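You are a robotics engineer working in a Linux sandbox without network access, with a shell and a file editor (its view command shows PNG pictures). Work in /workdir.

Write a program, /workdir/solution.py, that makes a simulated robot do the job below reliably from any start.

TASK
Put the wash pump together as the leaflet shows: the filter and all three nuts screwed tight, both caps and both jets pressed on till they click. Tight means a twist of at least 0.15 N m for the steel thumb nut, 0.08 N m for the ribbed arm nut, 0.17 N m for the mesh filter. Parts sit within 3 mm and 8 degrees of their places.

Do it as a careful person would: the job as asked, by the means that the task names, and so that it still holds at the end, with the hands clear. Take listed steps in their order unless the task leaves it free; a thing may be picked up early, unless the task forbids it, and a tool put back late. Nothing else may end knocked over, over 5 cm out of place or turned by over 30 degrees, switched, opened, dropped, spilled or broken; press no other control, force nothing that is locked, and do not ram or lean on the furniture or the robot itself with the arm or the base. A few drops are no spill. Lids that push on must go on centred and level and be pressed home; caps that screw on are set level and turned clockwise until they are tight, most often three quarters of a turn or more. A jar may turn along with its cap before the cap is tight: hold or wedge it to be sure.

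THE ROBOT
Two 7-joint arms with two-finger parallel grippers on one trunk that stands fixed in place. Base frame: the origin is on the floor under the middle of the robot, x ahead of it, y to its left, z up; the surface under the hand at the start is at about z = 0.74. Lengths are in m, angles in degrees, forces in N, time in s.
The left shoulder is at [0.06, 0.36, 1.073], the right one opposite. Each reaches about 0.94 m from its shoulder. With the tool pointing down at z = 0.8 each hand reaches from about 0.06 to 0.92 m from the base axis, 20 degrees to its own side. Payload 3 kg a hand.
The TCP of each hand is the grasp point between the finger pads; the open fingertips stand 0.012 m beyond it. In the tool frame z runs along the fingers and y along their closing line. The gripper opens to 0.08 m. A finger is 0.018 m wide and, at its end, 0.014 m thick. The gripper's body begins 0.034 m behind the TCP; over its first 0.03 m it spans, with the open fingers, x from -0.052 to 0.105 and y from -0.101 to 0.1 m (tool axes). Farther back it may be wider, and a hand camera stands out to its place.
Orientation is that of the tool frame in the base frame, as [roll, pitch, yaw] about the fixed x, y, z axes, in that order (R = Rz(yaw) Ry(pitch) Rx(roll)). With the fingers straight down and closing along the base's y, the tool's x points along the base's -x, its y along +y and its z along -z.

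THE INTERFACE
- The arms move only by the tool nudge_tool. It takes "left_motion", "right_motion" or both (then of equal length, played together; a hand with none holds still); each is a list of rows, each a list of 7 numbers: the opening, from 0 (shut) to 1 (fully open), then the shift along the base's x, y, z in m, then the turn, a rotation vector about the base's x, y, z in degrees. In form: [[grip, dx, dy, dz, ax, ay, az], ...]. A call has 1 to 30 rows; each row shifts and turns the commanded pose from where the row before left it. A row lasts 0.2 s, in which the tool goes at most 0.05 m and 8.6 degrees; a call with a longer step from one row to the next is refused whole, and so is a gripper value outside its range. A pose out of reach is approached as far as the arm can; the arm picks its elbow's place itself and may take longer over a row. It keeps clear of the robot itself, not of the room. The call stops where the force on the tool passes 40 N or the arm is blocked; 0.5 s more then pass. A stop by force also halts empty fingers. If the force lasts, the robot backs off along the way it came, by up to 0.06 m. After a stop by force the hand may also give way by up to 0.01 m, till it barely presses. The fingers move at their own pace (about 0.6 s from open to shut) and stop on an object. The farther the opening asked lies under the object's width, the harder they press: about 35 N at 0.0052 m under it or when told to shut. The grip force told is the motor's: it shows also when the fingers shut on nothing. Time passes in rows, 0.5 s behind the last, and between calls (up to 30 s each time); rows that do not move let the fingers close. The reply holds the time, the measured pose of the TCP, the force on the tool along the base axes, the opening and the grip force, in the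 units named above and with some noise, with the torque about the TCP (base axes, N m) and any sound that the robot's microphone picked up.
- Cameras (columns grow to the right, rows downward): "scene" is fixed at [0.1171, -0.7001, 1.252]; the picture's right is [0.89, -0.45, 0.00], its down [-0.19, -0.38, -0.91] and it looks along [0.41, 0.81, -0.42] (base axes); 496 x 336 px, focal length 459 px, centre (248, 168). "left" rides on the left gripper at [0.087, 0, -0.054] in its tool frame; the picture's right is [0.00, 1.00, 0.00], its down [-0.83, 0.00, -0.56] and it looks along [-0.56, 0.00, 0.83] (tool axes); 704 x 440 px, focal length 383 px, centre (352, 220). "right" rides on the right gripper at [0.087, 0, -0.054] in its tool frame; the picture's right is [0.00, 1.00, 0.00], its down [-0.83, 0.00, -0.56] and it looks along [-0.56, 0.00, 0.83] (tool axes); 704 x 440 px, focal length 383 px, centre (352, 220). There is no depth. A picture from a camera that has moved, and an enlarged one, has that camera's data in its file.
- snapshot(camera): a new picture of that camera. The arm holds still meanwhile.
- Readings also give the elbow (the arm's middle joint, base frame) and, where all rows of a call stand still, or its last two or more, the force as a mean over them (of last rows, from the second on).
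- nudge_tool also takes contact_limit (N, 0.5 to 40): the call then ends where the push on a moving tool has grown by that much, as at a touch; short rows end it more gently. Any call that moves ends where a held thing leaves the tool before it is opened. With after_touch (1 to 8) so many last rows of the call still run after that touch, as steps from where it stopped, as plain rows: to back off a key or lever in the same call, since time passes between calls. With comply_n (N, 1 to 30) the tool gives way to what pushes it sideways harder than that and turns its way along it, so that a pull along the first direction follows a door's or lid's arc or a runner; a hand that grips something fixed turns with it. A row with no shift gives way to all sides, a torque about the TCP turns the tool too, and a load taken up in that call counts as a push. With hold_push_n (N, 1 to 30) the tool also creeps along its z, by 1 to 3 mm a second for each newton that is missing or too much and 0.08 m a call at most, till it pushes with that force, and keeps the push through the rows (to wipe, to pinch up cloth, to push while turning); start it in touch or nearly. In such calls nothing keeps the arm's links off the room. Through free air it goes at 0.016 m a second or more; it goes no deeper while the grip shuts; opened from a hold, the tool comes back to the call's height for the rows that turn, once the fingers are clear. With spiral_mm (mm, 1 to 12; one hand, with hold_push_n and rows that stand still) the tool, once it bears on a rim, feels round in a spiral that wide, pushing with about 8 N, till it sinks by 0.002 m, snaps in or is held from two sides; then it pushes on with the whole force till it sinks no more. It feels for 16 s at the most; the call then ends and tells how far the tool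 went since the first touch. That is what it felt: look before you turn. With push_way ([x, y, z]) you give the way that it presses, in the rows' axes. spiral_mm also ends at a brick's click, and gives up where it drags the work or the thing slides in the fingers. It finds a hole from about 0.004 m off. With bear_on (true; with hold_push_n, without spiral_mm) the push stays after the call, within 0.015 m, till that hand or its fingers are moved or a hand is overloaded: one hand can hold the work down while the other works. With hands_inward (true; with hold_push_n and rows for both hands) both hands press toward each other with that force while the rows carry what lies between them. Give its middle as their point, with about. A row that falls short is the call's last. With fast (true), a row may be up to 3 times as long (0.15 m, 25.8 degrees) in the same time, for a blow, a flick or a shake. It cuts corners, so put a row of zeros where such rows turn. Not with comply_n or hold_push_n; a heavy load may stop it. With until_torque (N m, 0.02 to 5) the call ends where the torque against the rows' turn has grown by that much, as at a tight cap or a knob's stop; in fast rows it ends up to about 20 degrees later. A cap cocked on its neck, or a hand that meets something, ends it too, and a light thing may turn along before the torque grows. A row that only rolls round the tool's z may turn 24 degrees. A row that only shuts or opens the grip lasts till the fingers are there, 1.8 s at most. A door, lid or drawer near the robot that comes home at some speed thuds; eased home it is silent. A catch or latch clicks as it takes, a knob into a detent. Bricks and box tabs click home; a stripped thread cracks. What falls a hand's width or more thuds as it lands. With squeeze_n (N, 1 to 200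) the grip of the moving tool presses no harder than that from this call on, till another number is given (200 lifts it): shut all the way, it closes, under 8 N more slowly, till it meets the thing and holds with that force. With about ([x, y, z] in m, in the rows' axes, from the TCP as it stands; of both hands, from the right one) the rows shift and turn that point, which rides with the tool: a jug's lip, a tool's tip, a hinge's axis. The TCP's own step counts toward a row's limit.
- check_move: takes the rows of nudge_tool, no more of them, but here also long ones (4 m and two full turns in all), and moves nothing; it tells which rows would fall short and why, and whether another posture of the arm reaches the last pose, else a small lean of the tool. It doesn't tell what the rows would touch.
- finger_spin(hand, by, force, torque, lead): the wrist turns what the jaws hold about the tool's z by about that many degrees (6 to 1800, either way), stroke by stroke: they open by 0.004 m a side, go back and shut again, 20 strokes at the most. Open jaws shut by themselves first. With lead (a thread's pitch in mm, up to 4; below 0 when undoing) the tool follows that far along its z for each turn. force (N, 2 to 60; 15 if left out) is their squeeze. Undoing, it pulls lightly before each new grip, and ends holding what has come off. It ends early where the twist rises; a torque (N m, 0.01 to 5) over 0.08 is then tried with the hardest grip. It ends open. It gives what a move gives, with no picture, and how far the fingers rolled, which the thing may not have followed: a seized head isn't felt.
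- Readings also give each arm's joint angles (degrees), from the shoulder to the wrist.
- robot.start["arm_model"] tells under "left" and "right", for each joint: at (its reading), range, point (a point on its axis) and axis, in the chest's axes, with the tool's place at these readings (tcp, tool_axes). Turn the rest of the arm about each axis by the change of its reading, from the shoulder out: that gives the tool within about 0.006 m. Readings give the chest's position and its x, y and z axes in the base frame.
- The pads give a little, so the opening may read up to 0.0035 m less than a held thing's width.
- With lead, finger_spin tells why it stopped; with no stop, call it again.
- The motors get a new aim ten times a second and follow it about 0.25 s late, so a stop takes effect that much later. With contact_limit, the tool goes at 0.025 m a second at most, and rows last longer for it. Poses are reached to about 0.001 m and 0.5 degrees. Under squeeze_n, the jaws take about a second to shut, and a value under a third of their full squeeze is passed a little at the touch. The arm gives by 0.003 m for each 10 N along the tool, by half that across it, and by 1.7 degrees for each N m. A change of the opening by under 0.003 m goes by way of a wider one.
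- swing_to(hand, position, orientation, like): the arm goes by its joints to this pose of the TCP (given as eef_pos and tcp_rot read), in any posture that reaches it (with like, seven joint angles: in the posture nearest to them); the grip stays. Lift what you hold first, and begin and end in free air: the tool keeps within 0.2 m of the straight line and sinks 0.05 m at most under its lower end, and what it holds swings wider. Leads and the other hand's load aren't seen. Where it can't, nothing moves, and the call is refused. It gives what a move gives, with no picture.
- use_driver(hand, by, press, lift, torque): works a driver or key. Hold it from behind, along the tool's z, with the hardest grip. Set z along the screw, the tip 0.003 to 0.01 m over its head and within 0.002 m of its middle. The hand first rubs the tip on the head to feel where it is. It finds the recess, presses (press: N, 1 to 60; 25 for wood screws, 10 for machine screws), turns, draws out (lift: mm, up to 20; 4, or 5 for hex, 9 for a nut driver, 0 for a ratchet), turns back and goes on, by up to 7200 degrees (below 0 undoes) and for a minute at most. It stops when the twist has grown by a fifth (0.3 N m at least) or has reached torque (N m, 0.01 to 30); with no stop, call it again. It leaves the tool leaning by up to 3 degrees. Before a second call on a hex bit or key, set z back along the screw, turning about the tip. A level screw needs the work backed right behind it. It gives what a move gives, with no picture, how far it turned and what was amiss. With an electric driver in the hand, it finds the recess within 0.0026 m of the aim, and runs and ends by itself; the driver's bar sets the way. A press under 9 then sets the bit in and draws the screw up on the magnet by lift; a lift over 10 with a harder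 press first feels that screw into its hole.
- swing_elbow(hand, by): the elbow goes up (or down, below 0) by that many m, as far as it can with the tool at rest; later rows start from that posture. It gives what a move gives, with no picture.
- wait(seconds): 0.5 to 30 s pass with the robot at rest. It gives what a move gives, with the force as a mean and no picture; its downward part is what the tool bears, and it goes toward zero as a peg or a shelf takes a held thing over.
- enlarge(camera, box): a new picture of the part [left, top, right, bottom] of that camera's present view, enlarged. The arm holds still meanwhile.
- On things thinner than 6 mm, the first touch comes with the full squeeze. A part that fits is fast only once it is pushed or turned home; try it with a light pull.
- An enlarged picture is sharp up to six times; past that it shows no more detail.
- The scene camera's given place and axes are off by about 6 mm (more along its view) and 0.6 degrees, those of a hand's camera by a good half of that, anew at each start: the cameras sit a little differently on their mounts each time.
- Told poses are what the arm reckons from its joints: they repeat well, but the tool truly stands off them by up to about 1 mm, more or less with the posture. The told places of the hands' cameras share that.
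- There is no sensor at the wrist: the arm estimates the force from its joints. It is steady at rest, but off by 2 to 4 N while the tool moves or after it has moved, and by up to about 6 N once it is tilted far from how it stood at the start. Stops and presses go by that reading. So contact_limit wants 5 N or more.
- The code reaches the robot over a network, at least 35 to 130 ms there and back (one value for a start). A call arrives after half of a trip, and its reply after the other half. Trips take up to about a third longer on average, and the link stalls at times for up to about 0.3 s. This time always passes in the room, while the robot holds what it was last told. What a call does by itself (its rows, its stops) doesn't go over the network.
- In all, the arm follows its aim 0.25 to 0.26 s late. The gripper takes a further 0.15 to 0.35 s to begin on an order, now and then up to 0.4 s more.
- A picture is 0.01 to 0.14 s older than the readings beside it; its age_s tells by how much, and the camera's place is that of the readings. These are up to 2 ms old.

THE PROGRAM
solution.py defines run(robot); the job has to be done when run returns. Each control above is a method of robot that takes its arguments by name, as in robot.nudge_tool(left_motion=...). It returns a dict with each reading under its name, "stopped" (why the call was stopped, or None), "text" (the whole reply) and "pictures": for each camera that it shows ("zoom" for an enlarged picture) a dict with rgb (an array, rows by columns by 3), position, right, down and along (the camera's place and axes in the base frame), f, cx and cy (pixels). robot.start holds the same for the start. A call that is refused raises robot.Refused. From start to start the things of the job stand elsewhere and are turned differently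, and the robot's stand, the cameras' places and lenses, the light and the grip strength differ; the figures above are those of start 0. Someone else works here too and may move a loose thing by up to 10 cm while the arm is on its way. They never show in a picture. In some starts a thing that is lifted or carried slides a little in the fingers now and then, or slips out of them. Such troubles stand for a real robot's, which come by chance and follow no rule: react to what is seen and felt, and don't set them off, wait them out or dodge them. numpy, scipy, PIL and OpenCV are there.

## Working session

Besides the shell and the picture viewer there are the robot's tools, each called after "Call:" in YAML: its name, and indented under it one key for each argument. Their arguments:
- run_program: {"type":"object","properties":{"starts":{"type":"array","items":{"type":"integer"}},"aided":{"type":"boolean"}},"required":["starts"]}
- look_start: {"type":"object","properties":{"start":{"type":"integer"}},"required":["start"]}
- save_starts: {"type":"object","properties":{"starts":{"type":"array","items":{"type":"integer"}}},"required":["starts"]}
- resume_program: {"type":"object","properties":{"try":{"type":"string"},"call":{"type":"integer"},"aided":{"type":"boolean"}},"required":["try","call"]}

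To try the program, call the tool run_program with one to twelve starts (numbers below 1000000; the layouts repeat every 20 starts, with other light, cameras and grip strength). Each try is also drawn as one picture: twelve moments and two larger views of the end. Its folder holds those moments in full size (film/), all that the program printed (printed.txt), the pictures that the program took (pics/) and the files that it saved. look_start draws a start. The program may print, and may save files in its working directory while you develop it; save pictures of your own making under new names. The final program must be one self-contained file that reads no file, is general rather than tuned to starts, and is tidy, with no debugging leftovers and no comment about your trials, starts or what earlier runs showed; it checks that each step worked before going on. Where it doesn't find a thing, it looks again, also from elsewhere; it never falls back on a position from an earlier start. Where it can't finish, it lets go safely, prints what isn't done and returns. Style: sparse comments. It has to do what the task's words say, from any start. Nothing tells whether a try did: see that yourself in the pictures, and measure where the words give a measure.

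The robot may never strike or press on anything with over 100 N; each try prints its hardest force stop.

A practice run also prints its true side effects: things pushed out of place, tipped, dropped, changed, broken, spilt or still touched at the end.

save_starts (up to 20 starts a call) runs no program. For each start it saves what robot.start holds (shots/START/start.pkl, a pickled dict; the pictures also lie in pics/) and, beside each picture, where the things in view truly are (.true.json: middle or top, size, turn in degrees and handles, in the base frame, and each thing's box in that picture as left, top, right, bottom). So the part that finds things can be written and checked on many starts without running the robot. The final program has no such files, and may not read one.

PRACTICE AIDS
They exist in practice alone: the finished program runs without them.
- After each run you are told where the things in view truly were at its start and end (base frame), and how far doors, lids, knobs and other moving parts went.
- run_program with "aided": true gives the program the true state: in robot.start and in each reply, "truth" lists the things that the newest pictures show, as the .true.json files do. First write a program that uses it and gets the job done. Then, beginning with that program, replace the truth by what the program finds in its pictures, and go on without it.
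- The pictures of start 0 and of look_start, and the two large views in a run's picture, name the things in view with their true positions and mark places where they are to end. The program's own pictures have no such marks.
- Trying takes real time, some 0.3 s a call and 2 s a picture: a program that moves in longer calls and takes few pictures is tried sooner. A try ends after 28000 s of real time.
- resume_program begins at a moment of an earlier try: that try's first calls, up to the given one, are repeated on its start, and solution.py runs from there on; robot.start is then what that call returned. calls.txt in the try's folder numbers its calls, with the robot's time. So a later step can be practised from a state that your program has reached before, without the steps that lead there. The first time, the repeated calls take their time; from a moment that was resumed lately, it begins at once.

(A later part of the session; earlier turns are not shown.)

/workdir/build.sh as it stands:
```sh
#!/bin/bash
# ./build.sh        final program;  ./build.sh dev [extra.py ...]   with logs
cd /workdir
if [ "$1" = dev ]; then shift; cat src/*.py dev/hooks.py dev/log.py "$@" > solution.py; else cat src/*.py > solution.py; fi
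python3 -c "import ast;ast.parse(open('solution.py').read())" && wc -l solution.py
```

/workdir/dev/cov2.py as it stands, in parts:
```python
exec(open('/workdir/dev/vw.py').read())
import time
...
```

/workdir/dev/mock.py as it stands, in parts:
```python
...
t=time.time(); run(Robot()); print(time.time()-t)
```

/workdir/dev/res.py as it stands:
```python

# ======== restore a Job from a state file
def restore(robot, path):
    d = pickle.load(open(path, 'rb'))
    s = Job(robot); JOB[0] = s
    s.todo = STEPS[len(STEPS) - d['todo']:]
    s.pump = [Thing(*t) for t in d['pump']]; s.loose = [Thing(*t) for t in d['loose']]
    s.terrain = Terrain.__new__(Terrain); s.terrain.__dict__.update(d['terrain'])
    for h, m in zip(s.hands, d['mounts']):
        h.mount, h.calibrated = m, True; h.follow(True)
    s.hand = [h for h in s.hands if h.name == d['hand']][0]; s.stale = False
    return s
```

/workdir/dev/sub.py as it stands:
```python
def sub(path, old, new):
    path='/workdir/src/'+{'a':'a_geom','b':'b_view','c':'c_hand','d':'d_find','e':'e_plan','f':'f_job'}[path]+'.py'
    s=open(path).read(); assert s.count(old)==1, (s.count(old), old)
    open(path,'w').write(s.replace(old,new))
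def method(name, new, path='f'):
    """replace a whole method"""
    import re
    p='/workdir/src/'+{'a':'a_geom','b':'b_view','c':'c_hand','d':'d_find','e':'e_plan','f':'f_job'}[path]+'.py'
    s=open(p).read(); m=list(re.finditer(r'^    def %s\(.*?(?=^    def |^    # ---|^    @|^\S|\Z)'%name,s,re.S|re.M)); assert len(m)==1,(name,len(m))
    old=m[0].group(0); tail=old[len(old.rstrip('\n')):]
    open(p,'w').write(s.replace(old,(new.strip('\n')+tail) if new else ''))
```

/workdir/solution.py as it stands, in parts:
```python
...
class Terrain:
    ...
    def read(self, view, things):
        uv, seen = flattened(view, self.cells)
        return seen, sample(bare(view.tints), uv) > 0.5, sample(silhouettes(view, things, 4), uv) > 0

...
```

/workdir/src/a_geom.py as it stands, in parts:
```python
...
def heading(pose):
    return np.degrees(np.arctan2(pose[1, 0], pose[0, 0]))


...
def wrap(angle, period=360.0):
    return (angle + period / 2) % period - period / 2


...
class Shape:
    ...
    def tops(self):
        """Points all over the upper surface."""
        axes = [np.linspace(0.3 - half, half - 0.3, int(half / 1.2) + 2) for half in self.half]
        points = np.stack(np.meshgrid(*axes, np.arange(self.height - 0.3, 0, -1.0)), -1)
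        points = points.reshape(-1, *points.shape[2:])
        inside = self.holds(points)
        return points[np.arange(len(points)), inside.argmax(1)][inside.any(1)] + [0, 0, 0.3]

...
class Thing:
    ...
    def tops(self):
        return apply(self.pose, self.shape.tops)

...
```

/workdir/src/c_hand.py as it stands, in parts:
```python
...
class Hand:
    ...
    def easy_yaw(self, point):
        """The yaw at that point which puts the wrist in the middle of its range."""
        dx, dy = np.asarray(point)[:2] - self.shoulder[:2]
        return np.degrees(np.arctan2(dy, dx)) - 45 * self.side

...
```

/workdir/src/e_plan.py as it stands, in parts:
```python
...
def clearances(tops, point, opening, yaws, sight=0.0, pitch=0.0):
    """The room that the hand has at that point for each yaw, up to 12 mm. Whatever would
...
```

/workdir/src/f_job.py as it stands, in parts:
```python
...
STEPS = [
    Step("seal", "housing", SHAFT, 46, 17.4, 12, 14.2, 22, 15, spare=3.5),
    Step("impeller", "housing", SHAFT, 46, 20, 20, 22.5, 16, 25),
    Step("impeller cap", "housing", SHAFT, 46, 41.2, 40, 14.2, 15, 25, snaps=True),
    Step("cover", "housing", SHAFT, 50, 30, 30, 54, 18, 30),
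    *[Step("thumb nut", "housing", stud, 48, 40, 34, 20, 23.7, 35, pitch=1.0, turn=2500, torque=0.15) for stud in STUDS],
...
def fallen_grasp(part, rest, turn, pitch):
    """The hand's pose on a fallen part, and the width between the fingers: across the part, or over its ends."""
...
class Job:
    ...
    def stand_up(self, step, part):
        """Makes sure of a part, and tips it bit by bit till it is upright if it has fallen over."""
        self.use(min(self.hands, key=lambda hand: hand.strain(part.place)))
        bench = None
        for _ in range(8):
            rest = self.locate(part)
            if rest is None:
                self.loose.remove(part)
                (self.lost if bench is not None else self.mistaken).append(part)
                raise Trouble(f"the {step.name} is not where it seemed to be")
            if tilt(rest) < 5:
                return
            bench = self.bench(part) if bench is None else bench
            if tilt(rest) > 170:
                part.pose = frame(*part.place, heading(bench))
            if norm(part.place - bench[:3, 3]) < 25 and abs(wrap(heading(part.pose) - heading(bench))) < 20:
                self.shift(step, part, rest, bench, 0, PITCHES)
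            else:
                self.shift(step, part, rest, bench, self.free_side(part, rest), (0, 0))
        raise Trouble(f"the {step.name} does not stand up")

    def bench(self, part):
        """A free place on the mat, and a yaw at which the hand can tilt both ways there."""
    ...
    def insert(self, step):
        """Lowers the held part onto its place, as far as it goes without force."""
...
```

Call:
run_program:
  starts: [180,183,185,186]
  aided: true

```text
start 180: the program ran to its end; ended at 560 s after 267 calls; force stops 0; side effects: none; picture: runs/047_start180/film.png
truly, at the start (base frame, m): pump housing middle [0.512, 0.054, 0.764], turned -87.0 degrees; shaft seal middle [0.574, 0.256, 0.744], turned 44.0 degrees; pump impeller middle [0.638, 0.229, 0.75], turned -102.0 degrees; pump cover middle [0.446, 0.29, 0.778], turned -16.0 degrees; thrust ring middle [0.64, 0.317, 0.745], turned 58.0 degrees; spare spray arm middle [0.34, 0.072, 0.749], turned -59.0 degrees; drain valve middle [0.549, 0.182, 0.757], turned 37.0 degrees; coarse strainer middle [0.4, -0.098, 0.759], turned 111.0 degrees; impeller cap middle [0.528, 0.229, 0.745], turned -134.0 degrees; steel thumb nut middle [0.671, -0.217, 0.749], turned -160.0 degrees; steel thumb nut middle [0.624, -0.064, 0.749], turned -11.0 degrees; ribbed arm nut middle [0.402, -0.179, 0.748], turned 88.0 degrees; spray jet middle [0.341, -0.16, 0.746], turned 159.0 degrees; spray jet middle [0.3, -0.062, 0.746], turned -144.0 degrees; valve cap middle [0.631, 0.095, 0.752], turned -177.0 degrees; mesh filter middle [0.491, -0.11, 0.763], turned -57.0 degrees
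truly, at the end (base frame, m): pump housing middle [0.512, 0.054, 0.764], turned -87.0 degrees; shaft seal middle [0.574, 0.256, 0.744], turned 44.0 degrees; pump impeller middle [0.638, 0.229, 0.75], turned -102.0 degrees; pump cover middle [0.401, 0.303, 0.778], turned -162.0 degrees; thrust ring middle [0.64, 0.317, 0.745], turned 58.0 degrees; spare spray arm middle [0.34, 0.072, 0.749], turned -59.0 degrees; drain valve middle [0.549, 0.182, 0.757], turned 37.0 degrees; coarse strainer middle [0.4, -0.098, 0.759], turned 111.0 degrees; impeller cap middle [0.528, 0.229, 0.745], turned -134.0 degrees; steel thumb nut middle [0.671, -0.217, 0.749], turned -160.0 degrees; steel thumb nut middle [0.624, -0.064, 0.749], turned -11.0 degrees; ribbed arm nut middle [0.402, -0.179, 0.748], turned 88.0 degrees; spray jet middle [0.341, -0.16, 0.746], turned 159.0 degrees; spray jet middle [0.3, -0.062, 0.746], turned -144.0 degrees; valve cap middle [0.631, 0.095, 0.752], turned -177.0 degrees; mesh filter middle [0.491, -0.11, 0.763], turned -57.0 degrees
cover TRUE(483 343 692 yaw -128 tilt 111) ['DONE'] TRUE(449 271 740 yaw 31 tilt 0) call 120
cover TRUE(474 372 740 yaw -10 tilt 0) ['DONE'] TRUE(474 372 740 yaw -10 tilt 0) call 155
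cover TRUE(610 370 693 yaw -134 tilt 111) ['DONE'] TRUE(452 285 740 yaw 56 tilt 0) call 232
cover TRUE(401 303 740 yaw -162 tilt 0) ['DONE'] TRUE(401 303 740 yaw -162 tilt 0) call 267

start 183: the program ran to its end; ended at 1003 s after 466 calls; force stops 0; side effects: none; picture: runs/047_start183/film.png
truly, at the start (base frame, m): pump housing middle [0.525, 0.0, 0.764], turned -90.0 degrees; shaft seal middle [0.509, 0.313, 0.744], turned -74.0 degrees; pump impeller middle [0.328, -0.19, 0.75], turned -1.0 degrees; pump cover middle [0.451, 0.155, 0.778], turned 85.0 degrees; thrust ring middle [0.341, 0.137, 0.745], turned -110.0 degrees; spare spray arm middle [0.378, 0.0, 0.749], turned -89.0 degrees; drain valve middle [0.435, -0.13, 0.757], turned 158.0 degrees; coarse strainer middle [0.603, -0.152, 0.759], turned 153.0 degrees; impeller cap middle [0.443, 0.266, 0.745], turned 20.0 degrees; steel thumb nut middle [0.27, -0.095, 0.749], turned -176.0 degrees; steel thumb nut middle [0.392, -0.24, 0.749], turned -29.0 degrees; ribbed arm nut middle [0.338, 0.193, 0.748], turned 92.0 degrees; spray jet middle [0.264, -0.149, 0.746], turned -28.0 degrees; spray jet middle [0.314, 0.054, 0.746], turned 10.0 degrees; valve cap middle [0.617, 0.261, 0.752], turned 4.0 degrees; mesh filter middle [0.494, -0.219, 0.763], turned 8.0 degrees
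truly, at the end (base frame, m): pump housing middle [0.525, 0.0, 0.764], turned -90.0 degrees; shaft seal middle [0.509, 0.313, 0.744], turned -74.0 degrees; pump impeller middle [0.328, -0.19, 0.75], turned -1.0 degrees; pump cover middle [0.467, 0.208, 0.759], turned 130.0 degrees; thrust ring middle [0.341, 0.137, 0.745], turned -110.0 degrees; spare spray arm middle [0.378, 0.0, 0.749], turned -89.0 degrees; drain valve middle [0.435, -0.13, 0.757], turned 158.0 degrees; coarse strainer middle [0.603, -0.152, 0.759], turned 153.0 degrees; impeller cap middle [0.435, 0.277, 0.745], turned -2.0 degrees; steel thumb nut middle [0.27, -0.095, 0.749], turned -176.0 degrees; steel thumb nut middle [0.392, -0.24, 0.749], turned -29.0 degrees; ribbed arm nut middle [0.338, 0.193, 0.748], turned 92.0 degrees; spray jet middle [0.264, -0.149, 0.746], turned -28.0 degrees; spray jet middle [0.314, 0.054, 0.746], turned 10.0 degrees; valve cap middle [0.617, 0.261, 0.752], turned 4.0 degrees; mesh filter middle [0.494, -0.219, 0.763], turned 8.0 degrees
cover TRUE(470 164 692 yaw -48 tilt 111) ['DONE'] TRUE(523 208 740 yaw -87 tilt 0) call 122
cover TRUE(472 171 692 yaw 39 tilt 111) ['it left the fingers', 'it left the fingers', 'DONE'] TRUE(535 237 740 yaw 81 tilt 0) call 301
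cover TRUE(547 188 700 yaw 7 tilt 111) ['DONE'] TRUE(528 200 740 yaw -111 tilt 0) call 380
cover TRUE(467 208 692 yaw 130 tilt 111) ['the arm does not reach', 'the arm does not reach', 'the arm does not reach'] TRUE(467 208 692 yaw 130 tilt 111) call 466

start 185: the program ran to its end; ended at 375 s after 186 calls; force stops 0; side effects: none; picture: runs/047_start185/film.png
truly, at the start (base frame, m): pump housing middle [0.579, -0.022, 0.764], turned -92.0 degrees; shaft seal middle [0.439, 0.053, 0.744], turned 175.0 degrees; pump impeller middle [0.338, 0.034, 0.75], turned -166.0 degrees; pump cover middle [0.667, 0.237, 0.778], turned 20.0 degrees; thrust ring middle [0.489, 0.236, 0.745], turned -87.0 degrees; spare spray arm middle [0.386, -0.083, 0.749], turned -32.0 degrees; drain valve middle [0.565, 0.106, 0.757], turned 101.0 degrees; coarse strainer middle [0.582, -0.276, 0.759], turned -113.0 degrees; impeller cap middle [0.684, -0.101, 0.745], turned 90.0 degrees; steel thumb nut middle [0.429, -0.311, 0.749], turned 92.0 degrees; steel thumb nut middle [0.65, -0.306, 0.749], turned -58.0 degrees; ribbed arm nut middle [0.41, 0.103, 0.748], turned -159.0 degrees; spray jet middle [0.602, -0.167, 0.746], turned -167.0 degrees; spray jet middle [0.534, -0.147, 0.746], turned -131.0 degrees; valve cap middle [0.664, -0.159, 0.752], turned -175.0 degrees; mesh filter middle [0.361, -0.267, 0.763], turned -92.0 degrees
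truly, at the end (base frame, m): pump housing middle [0.579, -0.022, 0.764], turned -92.0 degrees; shaft seal middle [0.439, 0.053, 0.744], turned 175.0 degrees; pump impeller middle [0.338, 0.034, 0.75], turned -166.0 degrees; pump cover middle [0.599, 0.203, 0.778], turned 158.0 degrees; thrust ring middle [0.489, 0.236, 0.745], turned -87.0 degrees; spare spray arm middle [0.386, -0.083, 0.749], turned -32.0 degrees; drain valve middle [0.565, 0.106, 0.757], turned 101.0 degrees; coarse strainer middle [0.582, -0.276, 0.759], turned -113.0 degrees; impeller cap middle [0.684, -0.101, 0.745], turned 90.0 degrees; steel thumb nut middle [0.429, -0.311, 0.749], turned 92.0 degrees; steel thumb nut middle [0.65, -0.306, 0.749], turned -58.0 degrees; ribbed arm nut middle [0.41, 0.103, 0.748], turned -159.0 degrees; spray jet middle [0.602, -0.167, 0.746], turned -167.0 degrees; spray jet middle [0.534, -0.147, 0.746], turned -131.0 degrees; valve cap middle [0.664, -0.159, 0.752], turned -175.0 degrees; mesh filter middle [0.361, -0.267, 0.763], turned -92.0 degrees
cover TRUE(565 263 740 yaw 12 tilt 0) ['DONE'] TRUE(565 263 740 yaw 12 tilt 0) call 78
cover TRUE(613 282 740 yaw -44 tilt 0) ['DONE'] TRUE(613 282 740 yaw -44 tilt 0) call 114
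cover TRUE(606 290 740 yaw -116 tilt 0) ['DONE'] TRUE(606 290 740 yaw -116 tilt 0) call 150
cover TRUE(599 203 740 yaw 158 tilt 0) ['DONE'] TRUE(599 203 740 yaw 158 tilt 0) call 186

start 186: the program ran to its end; ended at 448 s after 226 calls; force stops 0; side effects: none; picture: runs/047_start186/film.png
truly, at the start (base frame, m): pump housing middle [0.575, -0.1, 0.764], turned -90.0 degrees; shaft seal middle [0.416, -0.043, 0.744], turned -175.0 degrees; pump impeller middle [0.512, 0.062, 0.75], turned -180.0 degrees; pump cover middle [0.603, 0.071, 0.778], turned -1.0 degrees; thrust ring middle [0.445, -0.09, 0.745], turned 103.0 degrees; spare spray arm middle [0.455, -0.257, 0.749], turned -90.0 degrees; drain valve middle [0.685, 0.031, 0.757], turned 122.0 degrees; coarse strainer middle [0.544, -0.354, 0.759], turned -40.0 degrees; impeller cap middle [0.47, 0.196, 0.745], turned -151.0 degrees; steel thumb nut middle [0.349, -0.26, 0.749], turned 161.0 degrees; steel thumb nut middle [0.446, 0.06, 0.749], turned 8.0 degrees; ribbed arm nut middle [0.632, -0.24, 0.748], turned 170.0 degrees; spray jet middle [0.719, -0.304, 0.746], turned -60.0 degrees; spray jet middle [0.313, -0.072, 0.746], turned -38.0 degrees; valve cap middle [0.712, -0.059, 0.752], turned 168.0 degrees; mesh filter middle [0.56, -0.251, 0.763], turned -157.0 degrees
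truly, at the end (base frame, m): pump housing middle [0.575, -0.1, 0.764], turned -90.0 degrees; shaft seal middle [0.416, -0.043, 0.744], turned -175.0 degrees; pump impeller middle [0.512, 0.062, 0.75], turned -180.0 degrees; pump cover middle [0.536, 0.24, 0.778], turned -68.0 degrees; thrust ring middle [0.445, -0.09, 0.745], turned 103.0 degrees; spare spray arm middle [0.455, -0.257, 0.749], turned -90.0 degrees; drain valve middle [0.685, 0.031, 0.757], turned 122.0 degrees; coarse strainer middle [0.544, -0.354, 0.759], turned -40.0 degrees; impeller cap middle [0.47, 0.196, 0.745], turned -151.0 degrees; steel thumb nut middle [0.349, -0.26, 0.749], turned 161.0 degrees; steel thumb nut middle [0.446, 0.06, 0.749], turned 8.0 degrees; ribbed arm nut middle [0.632, -0.24, 0.748], turned 170.0 degrees; spray jet middle [0.719, -0.304, 0.746], turned -60.0 degrees; spray jet middle [0.313, -0.072, 0.746], turned -38.0 degrees; valve cap middle [0.712, -0.059, 0.752], turned 168.0 degrees; mesh filter middle [0.56, -0.251, 0.763], turned -157.0 degrees
cover TRUE(574 237 740 yaw -93 tilt 0) ['DONE'] TRUE(574 237 740 yaw -93 tilt 0) call 79
cover TRUE(533 150 712 yaw 112 tilt 111) ['DONE'] TRUE(546 138 740 yaw 46 tilt 0) call 156
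cover TRUE(511 129 740 yaw -75 tilt 0) ['DONE'] TRUE(511 129 740 yaw -75 tilt 0) call 191
cover TRUE(536 240 740 yaw -68 tilt 0) ['DONE'] TRUE(536 240 740 yaw -68 tilt 0) call 226
```

```bash
cd /workdir; awk '$1>=122 && $1<=466' runs/047_start183/log.txt | grep -v "fit#\|found \|nudge .*gap 79\|nudge .*gap 80" | cut -c1-230 | sed -n '1,400p' | awk '($1>=150 && $1<=225) || $1>=408' | head -120
```

```text
 150 t284 find_parts 
 150 t284 stand_up cover cover
 151 t302 locate cover
 157 t315   resting v52 share 0.75
 157 t315   rest 111 (472.01 171.03 740.00 | -0.00 0.00 95.9) TRUE(472 171 692 yaw 39 tilt 111)
 157 t315 bench cover
 157 t315   bench (552.00 212.00 740.00 | 0.00 0.00 -106.7)
 157 t315 shift cover cover    
 158 t326     l nudge 22  (473.50 155.70 849.80 | -0.10 -0.01 -84.1) gap 28.1/0 [0.4, -0.3, 1.2] [0.09, 0.14, 0.02]  
 159 t330     l nudge 2 {'contact_limit': 15} (473.70 155.50 789.60 | -0.10 -0.01 -84.0) gap 28.1/0 [0.7, 0.5, 1.6] [0.0, 0.2, 0.01]  
 160 t330     l nudge 2  (473.60 155.40 789.80 | -0.10 -0.01 -84.1) gap 28.1/0 [0.8, 0.4, 1.5] [0.0, 0.23, 0.03]  
 161 t332     l nudge 1 {'contact_limit': 12} (473.50 156.00 766.00 | -0.09 -0.11 -84.0) gap 28.1/0 [0.4, 0.4, -0.2] [0.02, 0.19, 0.14]  
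 162 t333     l nudge 3 {'contact_limit': 6} (473.40 155.80 760.90 | -0.10 -0.01 -84.1) gap 28.1/0 [0.2, 0.3, 0.4] [0.0, 0.15, 0.08]  
 163 t335     l nudge 1 {'squeeze_n': 30} (473.40 155.90 760.80 | -0.10 -0.01 -84.1) gap 16.9/25 [0.3, 0.1, 0.1] [0.04, 0.14, 0.07]  
 164 t336     l nudge 2  (473.40 156.00 790.10 | -0.10 -0.01 -84.1) gap 16.9/26 [-0.2, 0.0, -0.8] [0.0, 0.18, -0.06]  
 165 t337     l nudge 2  (473.60 156.10 818.90 | -0.20 -0.02 -84.0) gap 16.9/25 [0.2, -0.6, -1.1] [0.17, 0.15, 0.04]  
 166 t341     l nudge 21  (552.20 212.20 818.80 | -0.41 0.02 72.8) gap 17.0/26 [0.0, -0.6, 0.2] [0.13, 0.09, 0.04]  
 167 t343     l nudge 1 {'contact_limit': 15} (552.10 211.60 789.40 | -0.32 -0.01 73.2) gap 17.0/26 [-0.9, -0.2, 0.2] [0.08, 0.08, 0.07]  
 168 t344     l nudge 2  (551.90 211.50 789.50 | -0.32 -0.01 73.2) gap 17.0/26 [-0.8, -0.2, 0.0] [0.11, 0.09, 0.08]  
 169 t346     l nudge 1 {'contact_limit': 12} (551.30 212.10 766.00 | -0.32 -0.01 73.2) gap 17.0/26 [-0.6, -0.9, 0.0] [0.1, 0.1, 0.09]  
 170 t347     l nudge 4 {'contact_limit': 6} (552.40 212.50 761.80 | -0.54 -0.05 73.2) gap 17.0/26 [-1.8, -0.4, 3.6] [-0.17, -0.17, 0.16]  
 171 t349     l nudge 1  (551.40 212.20 760.50 | -0.07 0.12 73.2) gap 28.1/0 [-0.7, -0.5, 0.4] [0.06, -0.08, 0.13]  
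 172 t350     l nudge 3  (551.50 211.70 819.80 | -0.07 0.12 73.2) gap 28.1/0 [-0.2, -0.6, -0.2] [0.13, 0.07, 0.01]  
 172 t350 locate cover
 173 t351     l nudge 2  (551.70 212.80 850.10 | -0.07 0.12 73.2) gap 28.1/0 [0.4, 0.0, 0.0] [0.13, 0.23, -0.04]  
 179 t365   resting v55 share 0.70
 179 t365   rest 111 (547.40 197.08 740.00 | 0.00 0.00 -107.1) TRUE(547 197 692 yaw -164 tilt 111)
 179 t365 shift cover cover    
 180 t376     l nudge 25  (552.60 213.40 849.40 | 0.15 0.16 -107.2) gap 27.8/0 [0.1, 0.5, 0.3] [0.01, 0.05, 0.08]  
 181 t380     l nudge 2 {'contact_limit': 15} (552.40 214.10 788.70 | 0.12 0.07 -107.1) gap 27.8/0 [-0.1, -1.3, 2.0] [0.09, -0.02, 0.1]  
 182 t381     l nudge 5  (552.40 214.10 788.70 | -25.51 7.96 -106.9) gap 27.8/0 [-1.0, -1.2, 0.7] [0.28, 0.09, -0.08]  
 183 t383     l nudge 1 {'contact_limit': 12} (552.20 213.90 764.70 | -25.50 8.00 -107.0) gap 27.8/0 [-1.3, -0.7, 0.9] [0.14, -0.08, 0.07]  
 184 t384     l nudge 3 {'contact_limit': 6} (552.10 213.70 758.80 | -25.51 7.96 -106.9) gap 27.8/0 [-0.7, -1.5, 0.6] [0.18, 0.05, 0.03]  
 185 t385     l nudge 1 {'squeeze_n': 30} (552.00 213.70 758.80 | -25.50 8.00 -107.0) gap 16.9/26 [-0.8, -1.4, 0.5] [0.17, 0.05, 0.02]  
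 186 t386     l nudge 2  (552.30 213.80 789.00 | -25.50 8.00 -107.0) gap 10.0/0 [-0.9, -0.4, 0.0] [0.11, 0.06, -0.05]  
 187 t388     l nudge 1  (552.40 213.50 788.30 | -25.50 8.00 -107.0) gap 28.1/0 [-0.7, -0.2, -0.2] [0.07, 0.03, -0.04]  
 187 t388   ! shift Trouble('it left the fingers')
 187 t388   ! stand_up Trouble('it left the fingers')
 187 t388 survey
 188 t389     l nudge 3  (552.30 213.50 857.60 | -25.50 8.00 -107.0) gap 28.1/0 [-0.5, -0.4, -0.1] [0.03, 0.03, 0.05]  
 201 t406 find_parts 
 201 t406 stand_up cover cover
 202 t424 locate cover
 208 t439   resting v64 share 0.74
 208 t439   rest 111 (541.30 185.16 740.00 | 0.00 0.00 -100.1) TRUE(541 185 692 yaw -157 tilt 111)
 208 t439 bench cover
 208 t439   bench (504.00 228.00 740.00 | 0.00 0.00 -126.6)
 208 t439 shift cover cover    
 209 t449     l nudge 17  (544.30 199.20 850.60 | 0.14 -0.33 -100.4) gap 27.6/0 [-0.7, -0.1, 0.6] [0.05, 0.18, -0.1]  
 210 t452     l nudge 2 {'contact_limit': 15} (544.50 199.30 790.20 | 0.16 -0.23 -100.3) gap 27.6/0 [0.2, -0.5, 1.8] [0.05, 0.13, 0.17]  
 211 t453     l nudge 2  (544.50 199.30 790.30 | 0.14 -0.33 -100.3) gap 27.6/0 [0.3, -0.4, 1.9] [0.02, 0.14, 0.18]  
 212 t454     l nudge 1 {'contact_limit': 12} (543.60 199.40 766.40 | 0.16 -0.23 -100.3) gap 27.6/0 [0.3, -0.1, 2.0] [0.13, 0.06, 0.21]  
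 213 t456     l nudge 4 {'contact_limit': 6} (544.00 199.60 760.60 | 0.14 -0.33 -100.3) gap 27.6/0 [0.8, 0.3, 1.8] [0.08, 0.13, 0.12]  
 214 t457     l nudge 1 {'squeeze_n': 30} (544.10 199.90 760.70 | -0.23 -0.16 -100.3) gap 16.9/25 [0.8, -0.4, 2.7] [0.26, 0.16, 0.1]  
 215 t458     l nudge 2  (543.90 199.30 790.40 | -0.21 -0.06 -100.3) gap 16.9/25 [0.2, -0.5, -0.5] [0.18, 0.14, 0.06]  
 216 t459     l nudge 2  (543.90 199.00 812.90 | -0.21 -0.06 -100.3) gap 16.9/25 [0.2, 0.1, -0.4] [0.02, 0.09, 0.03]  
 217 t461     l nudge 5  (504.00 228.40 813.00 | 0.26 0.18 -126.0) gap 16.9/25 [0.0, -1.1, -0.1] [0.18, 0.16, 0.01]  
 218 t462     l nudge 1 {'contact_limit': 15} (503.90 228.50 790.00 | 0.14 0.02 -126.4) gap 16.9/25 [0.3, -0.6, 0.7] [0.11, 0.21, 0.1]  
 219 t463     l nudge 2  (504.00 228.50 790.10 | 0.22 -0.04 -126.4) gap 16.9/26 [0.5, -0.7, 0.5] [0.15, 0.19, 0.07]  
 220 t465     l nudge 1 {'contact_limit': 12} (503.80 227.60 765.90 | 0.22 -0.04 -126.4) gap 16.9/26 [-0.2, -0.4, 1.3] [0.06, 0.02, 0.14]  
 221 t466     l nudge 3 {'contact_limit': 6} (503.60 227.50 760.60 | 0.22 -0.04 -126.4) gap 16.9/26 [0.3, 0.1, 1.9] [0.16, 0.11, 0.1] stopped in row 3 (left hand): the force on the tool changed by as much as was asked; the c 
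 222 t468     l nudge 1  (503.60 227.50 760.60 | 0.22 -0.04 -126.4) gap 27.9/0 [-0.3, -0.1, 1.5] [0.16, 0.07, 0.09]  
 223 t469     l nudge 3  (503.20 227.80 820.20 | 0.16 -0.12 -126.4) gap 27.9/0 [1.0, 0.0, 1.1] [-0.04, 0.05, -0.1]  
 223 t469 locate cover
 224 t470     l nudge 2  (504.50 227.80 849.90 | 0.16 -0.12 -126.4) gap 27.9/0 [1.2, 0.0, 0.7] [-0.09, 0.16, 0.01]  
 408 t842 find_parts 
 408 t842 stand_up cover cover
 409 t860 locate cover
 415 t874   resting v116 share 0.73
 415 t874   rest 111 (467.29 208.38 740.00 | -0.00 0.00 72.8) TRUE(467 208 692 yaw 130 tilt 111)
 415 t874 bench cover
 415 t874   bench (424.00 196.00 740.00 | 0.00 0.00 -94.2)
 415 t874 shift cover cover    
 416 t882     l nudge 7  (462.90 194.40 850.00 | 0.04 -0.22 72.9) gap 27.8/0 [0.5, -0.7, 1.6] [0.02, 0.11, -0.07]  
 417 t885     l nudge 2 {'contact_limit': 15} (462.60 194.40 798.50 | -0.03 -0.10 72.3) gap 27.8/0 [0.0, -0.2, 1.6] [0.01, 0.02, -0.01]  ['left hand out of reach, approached as far as the arm can: row 2 (row 2: joint 1, 7 at its e
 418 t886     l nudge 1 {'contact_limit': 15} (463.30 195.80 795.90 | -0.35 0.53 72.3) gap 27.8/0 [-0.4, 0.0, 1.8] [0.04, 0.07, -0.03]  ['left hand out of reach, approached as far as the arm can: row 1 (row 1: joint 1, 7 at its en
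 418 t886   ! shift Trouble('the arm does not reach')
 418 t886   ! stand_up Trouble('the arm does not reach')
 418 t886 survey
 419 t887     l nudge 3  (462.80 194.60 857.00 | -0.35 0.53 72.3) gap 27.8/0 [0.7, 0.1, 0.8] [0.07, 0.11, 0.02]  
 432 t904 find_parts 
 432 t904 stand_up cover cover
 433 t921 locate cover
 439 t934   resting v125 share 0.73
 439 t934   rest 111 (467.13 208.24 740.00 | -0.00 0.00 72.8) TRUE(467 208 692 yaw 130 tilt 111)
 439 t934 bench cover
 439 t934   bench (424.00 196.00 740.00 | 0.00 0.00 -94.2)
 439 t934 shift cover cover    
 440 t942     l nudge 3  (463.10 193.90 849.90 | 0.09 0.29 72.6) gap 48.0/0 [-0.6, 0.6, 0.4] [-0.03, 0.11, -0.01]  
 441 t944     l nudge 2 {'contact_limit': 15} (463.10 194.60 797.20 | 0.09 0.29 72.6) gap 28.1/0 [-0.5, -0.9, 1.1] [0.13, 0.13, -0.06]  ['left hand out of reach, approached as far as the arm can: row 2 (row 2: joint 1, 7 at its en
 442 t945     l nudge 1 {'contact_limit': 15} (463.20 195.20 795.50 | -0.36 0.53 72.6) gap 28.1/0 [-0.1, -1.1, 1.0] [0.1, 0.12, 0.0]  ['left hand out of reach, approached as far as the arm can: row 1 (row 1: joint 1, 7 at its end 
 442 t945   ! shift Trouble('the arm does not reach')
 442 t945   ! stand_up Trouble('the arm does not reach')
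 442 t945 survey
 443 t947     l nudge 4  (463.50 195.00 906.50 | -0.36 0.53 72.6) gap 28.1/0 [-0.2, -0.6, 0.5] [0.18, -0.07, -0.04]  
 456 t962 find_parts 
 456 t962 stand_up cover cover
 457 t980 locate cover
 463 t992   resting v134 share 0.72
 463 t992   rest 111 (467.26 208.23 740.00 | -0.00 0.00 72.8) TRUE(467 208 692 yaw 130 tilt 111)
 463 t992 bench cover
 463 t992   bench (408.00 212.00 740.00 | 0.00 0.00 -113.0)
 463 t992 shift cover cover    
 464 t1000     l nudge 3  (462.70 194.30 850.50 | -0.03 -0.10 72.6) gap 47.9/0 [0.9, -0.5, 1.4] [0.15, 0.23, 0.05]  
 465 t1003     l nudge 2 {'contact_limit': 15} (463.60 194.30 798.70 | 0.05 0.51 72.7) gap 27.9/0 [-0.8, -0.1, 1.8] [-0.01, 0.08, -0.03]  ['left hand out of reach, approached as far as the arm can: row 2 (row 2: joint 1, 7 at its 
 466 t1003     l nudge 1 {'contact_limit': 15} (463.10 194.90 797.00 | -0.33 0.63 72.7) gap 27.9/0 [-0.4, -1.2, 1.5] [0.15, 0.12, -0.11]  ['left hand out of reach, approached as far as the arm can: row 1 (row 1: joint 1, 7 at its 
 466 t1003   ! shift Trouble('the arm does not reach')
 466 t1003   ! stand_up Trouble('the arm does not reach')
 466 t1003 cover TRUE(467 208 692 yaw 130 tilt 111) ['the arm does not reach', 'the arm does not reach', 'the arm does not reach'] TRUE(467 208 692 yaw 130 tilt 111) call 466
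```

```bash
cd /workdir && export OPENBLAS_NUM_THREADS=1 && python3 - <<'EOF'
import sys; sys.path.insert(0,'/workdir/dev')
from sub import *
method('free_side','''
    def free_side(self, part, rest, bench):
        """The turn against a fallen part's heading at which the hand takes it best."""
        hand, turns, merits = self.hand, (0, 180, 90, -90), []
        for turn in turns:
            pose, width = fallen_grasp(part, rest, turn, 0)
            room = clearances(self.tops(part), pose[:3, 3], width + 10, [heading(pose)])[0]
            here, there = (wrap(heading(at) + turn - hand.easy_yaw(at[:3, 3])) for at in (part.pose, bench))
            strain = hand.strain(part.place, here) + hand.strain(bench[:3, 3], there) + 30 * (abs(here) > 155)
            merits.append(room - strain - 4 * (abs(turn) == 90) - 60 * (width > 70))
        return turns[np.argmax(merits)]
''')
sub('f','self.free_side(part, rest), (0, 0))','self.free_side(part, rest, bench), (0, 0))')
EOF
cat > dev/y7.py <<'EOF'

def run(robot):
    s = restore(robot, '/workdir/runs/046_start1045/state_116.pkl')
    part = [t for t in s.loose if t.name == 'cover'][0]
    s.hand = s.hands[1]; s.stale = True; s.surveys = 1
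    s.todo = s.todo[:1]
    _find = Job.find_parts
    def find_parts(s, g):
        keep = s.todo; s.todo = STEPS[3:]; s.lost = s.lost or [part]; _find(s, g); s.todo = keep
    Job.find_parts = find_parts
    _fetch = Job.fetch
    def fetch(s, step, first=[1]):
        if first and first.pop():
            for p in [t for t in s.loose if t.name == step.name]: s.stand_up(step, p)
        _fetch(s, step)
    Job.fetch = fetch
    s.run()
EOF
./build.sh dev && python3 dev/mock.py 22 | tail -2; ./build.sh dev dev/res.py dev/y7.py; awk '$1>=225 && $1<=245' runs/047_start183/log.txt | grep -v "fit#\|found \|nudge .*gap 79\|nudge .*gap 80" | cut -c1-200 | head -24
```

```text
1777 solution.py
The pump is put together.
3.5777173042297363
1806 solution.py
 230 t481   resting v67 share 0.73
 230 t481   rest 111 (494.98 215.64 740.00 | 0.00 0.00 -126.5) TRUE(495 215 692 yaw 177 tilt 111)
 230 t481 shift cover cover    
 231 t491     l nudge 20  (505.60 229.40 851.10 | 0.08 -0.06 -126.4) gap 27.9/0 [0.5, -1.3, 1.3] [0.1, 0.05, 0.09]  
 232 t494     l nudge 2 {'contact_limit': 15} (506.00 229.60 789.80 | 0.08 -0.06 -126.3) gap 27.9/0 [-1.0, -0.5, 2.1] [0.16, -0.05, 0.0]  
 233 t496     l nudge 5  (506.50 229.60 789.70 | -21.40 15.70 -126.7) gap 27.9/0 [-1.1, -1.4, 1.7] [0.18, -0.08, -0.11]  
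 234 t498     l nudge 1 {'contact_limit': 12} (505.60 230.40 765.40 | -21.76 15.97 -126.7) gap 27.9/0 [-0.8, -1.2, 1.9] [0.24, -0.12, 0.07]  
 235 t499     l nudge 4 {'contact_limit': 6} (505.80 230.00 760.00 | -21.76 15.97 -126.7) gap 27.9/0 [-0.9, -1.3, 1.8] [0.22, -0.06, 0.04]  
 236 t500     l nudge 1 {'squeeze_n': 30} (505.80 230.00 760.00 | -21.83 16.02 -126.7) gap 17.0/25 [-0.6, -1.5, 2.0] [0.25, -0.05, 0.01]  
 237 t502     l nudge 2  (506.50 230.30 790.00 | -21.76 15.97 -126.7) gap 0.0/28 [-1.0, -0.7, -0.8] [-0.04, 0.06, -0.1] stopped in row 2 (left hand): the held thing left the tool; the commanded pose i
 238 t503     l nudge 1  (506.50 230.30 790.00 | -21.73 16.01 -126.8) gap 28.1/0 [-0.9, -0.7, -0.7] [-0.02, 0.05, -0.11]  
 238 t503   ! shift Trouble('it left the fingers')
 238 t503   ! stand_up Trouble('it left the fingers')
 238 t503 survey
 239 t505     l nudge 3  (505.90 230.40 858.50 | -21.76 15.97 -126.7) gap 28.1/0 [-1.1, -0.9, 0.0] [0.14, -0.08, -0.1]  
```

Call:
resume_program:
  try: "046_start1045"
  call: 128

```text
start 1045: the program ran to its end; ended at 346 s after 85 calls; force stops 0; side effects: none; picture: runs/048_start1045/film.png
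truly, at the start (base frame, m): pump housing middle [0.579, -0.022, 0.764], turned -92.0 degrees; shaft seal middle [0.439, 0.053, 0.744], turned 175.0 degrees; pump impeller middle [0.338, 0.034, 0.75], turned -166.0 degrees; pump cover middle [0.667, 0.237, 0.778], turned 20.0 degrees; thrust ring middle [0.489, 0.236, 0.745], turned -87.0 degrees; spare spray arm middle [0.386, -0.083, 0.749], turned -32.0 degrees; drain valve middle [0.565, 0.106, 0.757], turned 101.0 degrees; coarse strainer middle [0.582, -0.276, 0.759], turned -113.0 degrees; impeller cap middle [0.684, -0.101, 0.745], turned 90.0 degrees; steel thumb nut middle [0.429, -0.311, 0.749], turned 92.0 degrees; steel thumb nut middle [0.65, -0.306, 0.749], turned -58.0 degrees; ribbed arm nut middle [0.41, 0.103, 0.748], turned -159.0 degrees; spray jet middle [0.602, -0.167, 0.746], turned -167.0 degrees; spray jet middle [0.534, -0.147, 0.746], turned -131.0 degrees; valve cap middle [0.664, -0.159, 0.752], turned -175.0 degrees; mesh filter middle [0.361, -0.267, 0.763], turned -92.0 degrees
truly, at the end (base frame, m): pump housing middle [0.579, -0.022, 0.764], turned -92.0 degrees; pump impeller middle [0.57, 0.013, 0.77], turned 174.0 degrees; pump cover middle [0.57, 0.014, 0.808], turned -92.0 degrees; thrust ring middle [0.489, 0.236, 0.745], turned -87.0 degrees; spare spray arm middle [0.386, -0.083, 0.749], turned -32.0 degrees; drain valve middle [0.565, 0.106, 0.757], turned 101.0 degrees; coarse strainer middle [0.582, -0.276, 0.759], turned -113.0 degrees; impeller cap middle [0.57, 0.013, 0.785], turned 180.0 degrees; steel thumb nut middle [0.429, -0.311, 0.749], turned 92.0 degrees; steel thumb nut middle [0.65, -0.306, 0.749], turned -58.0 degrees; ribbed arm nut middle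 [0.41, 0.103, 0.748], turned -159.0 degrees; spray jet middle [0.602, -0.167, 0.746], turned -167.0 degrees; spray jet middle [0.534, -0.147, 0.746], turned -131.0 degrees; valve cap middle [0.664, -0.159, 0.752], turned -175.0 degrees; mesh filter middle [0.361, -0.267, 0.763], turned -92.0 degrees; chrome bell middle [0.64, 0.355, 0.757], turned -90.0 degrees
The pump is put together.
```

```bash
cd /workdir && export OPENBLAS_NUM_THREADS=1 && ./build.sh && python3 - <<'EOF'
import ast,re,collections
s=open('/workdir/solution.py').read(); t=ast.parse(s)
words=collections.Counter(re.findall(r'[A-Za-z_]\w*',s))
defs=[n.name for n in ast.walk(t) if isinstance(n,(ast.FunctionDef,ast.ClassDef))]
names=[n.id for n in ast.walk(t) if isinstance(n,ast.Name) and isinstance(n.ctx,ast.Store)]
attrs=[n.attr for n in ast.walk(t) if isinstance(n,ast.Attribute) and isinstance(n.ctx,ast.Store)]
imps=[(a.asname or a.name) for n in ast.walk(t) if isinstance(n,(ast.Import,ast.ImportFrom)) for a in n.names]
print([d for d in set(defs+names+attrs+imps) if words[d]<2])
print(max(map(len,s.split('\n'))), sum(len(l)>120 for l in s.split('\n')))
for f in ast.walk(t):
    if isinstance(f,ast.FunctionDef):
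        st={n.id for n in ast.walk(f) if isinstance(n,ast.Name) and isinstance(n.ctx,ast.Store)}|{a.arg for a in f.args.args}
        ld={n.id for n in ast.walk(f) if isinstance(n,ast.Name) and isinstance(n.ctx,ast.Load)}
        if st-ld-{'_','self'}: print(f.name,st-ld-{'_','self'})
EOF
./build.sh dev; df -h /workdir | tail -1
```

```text
1649 solution.py
['__iter__']
131 16
1777 solution.py
/dev/vda        252G   24G   58G  29% /
```

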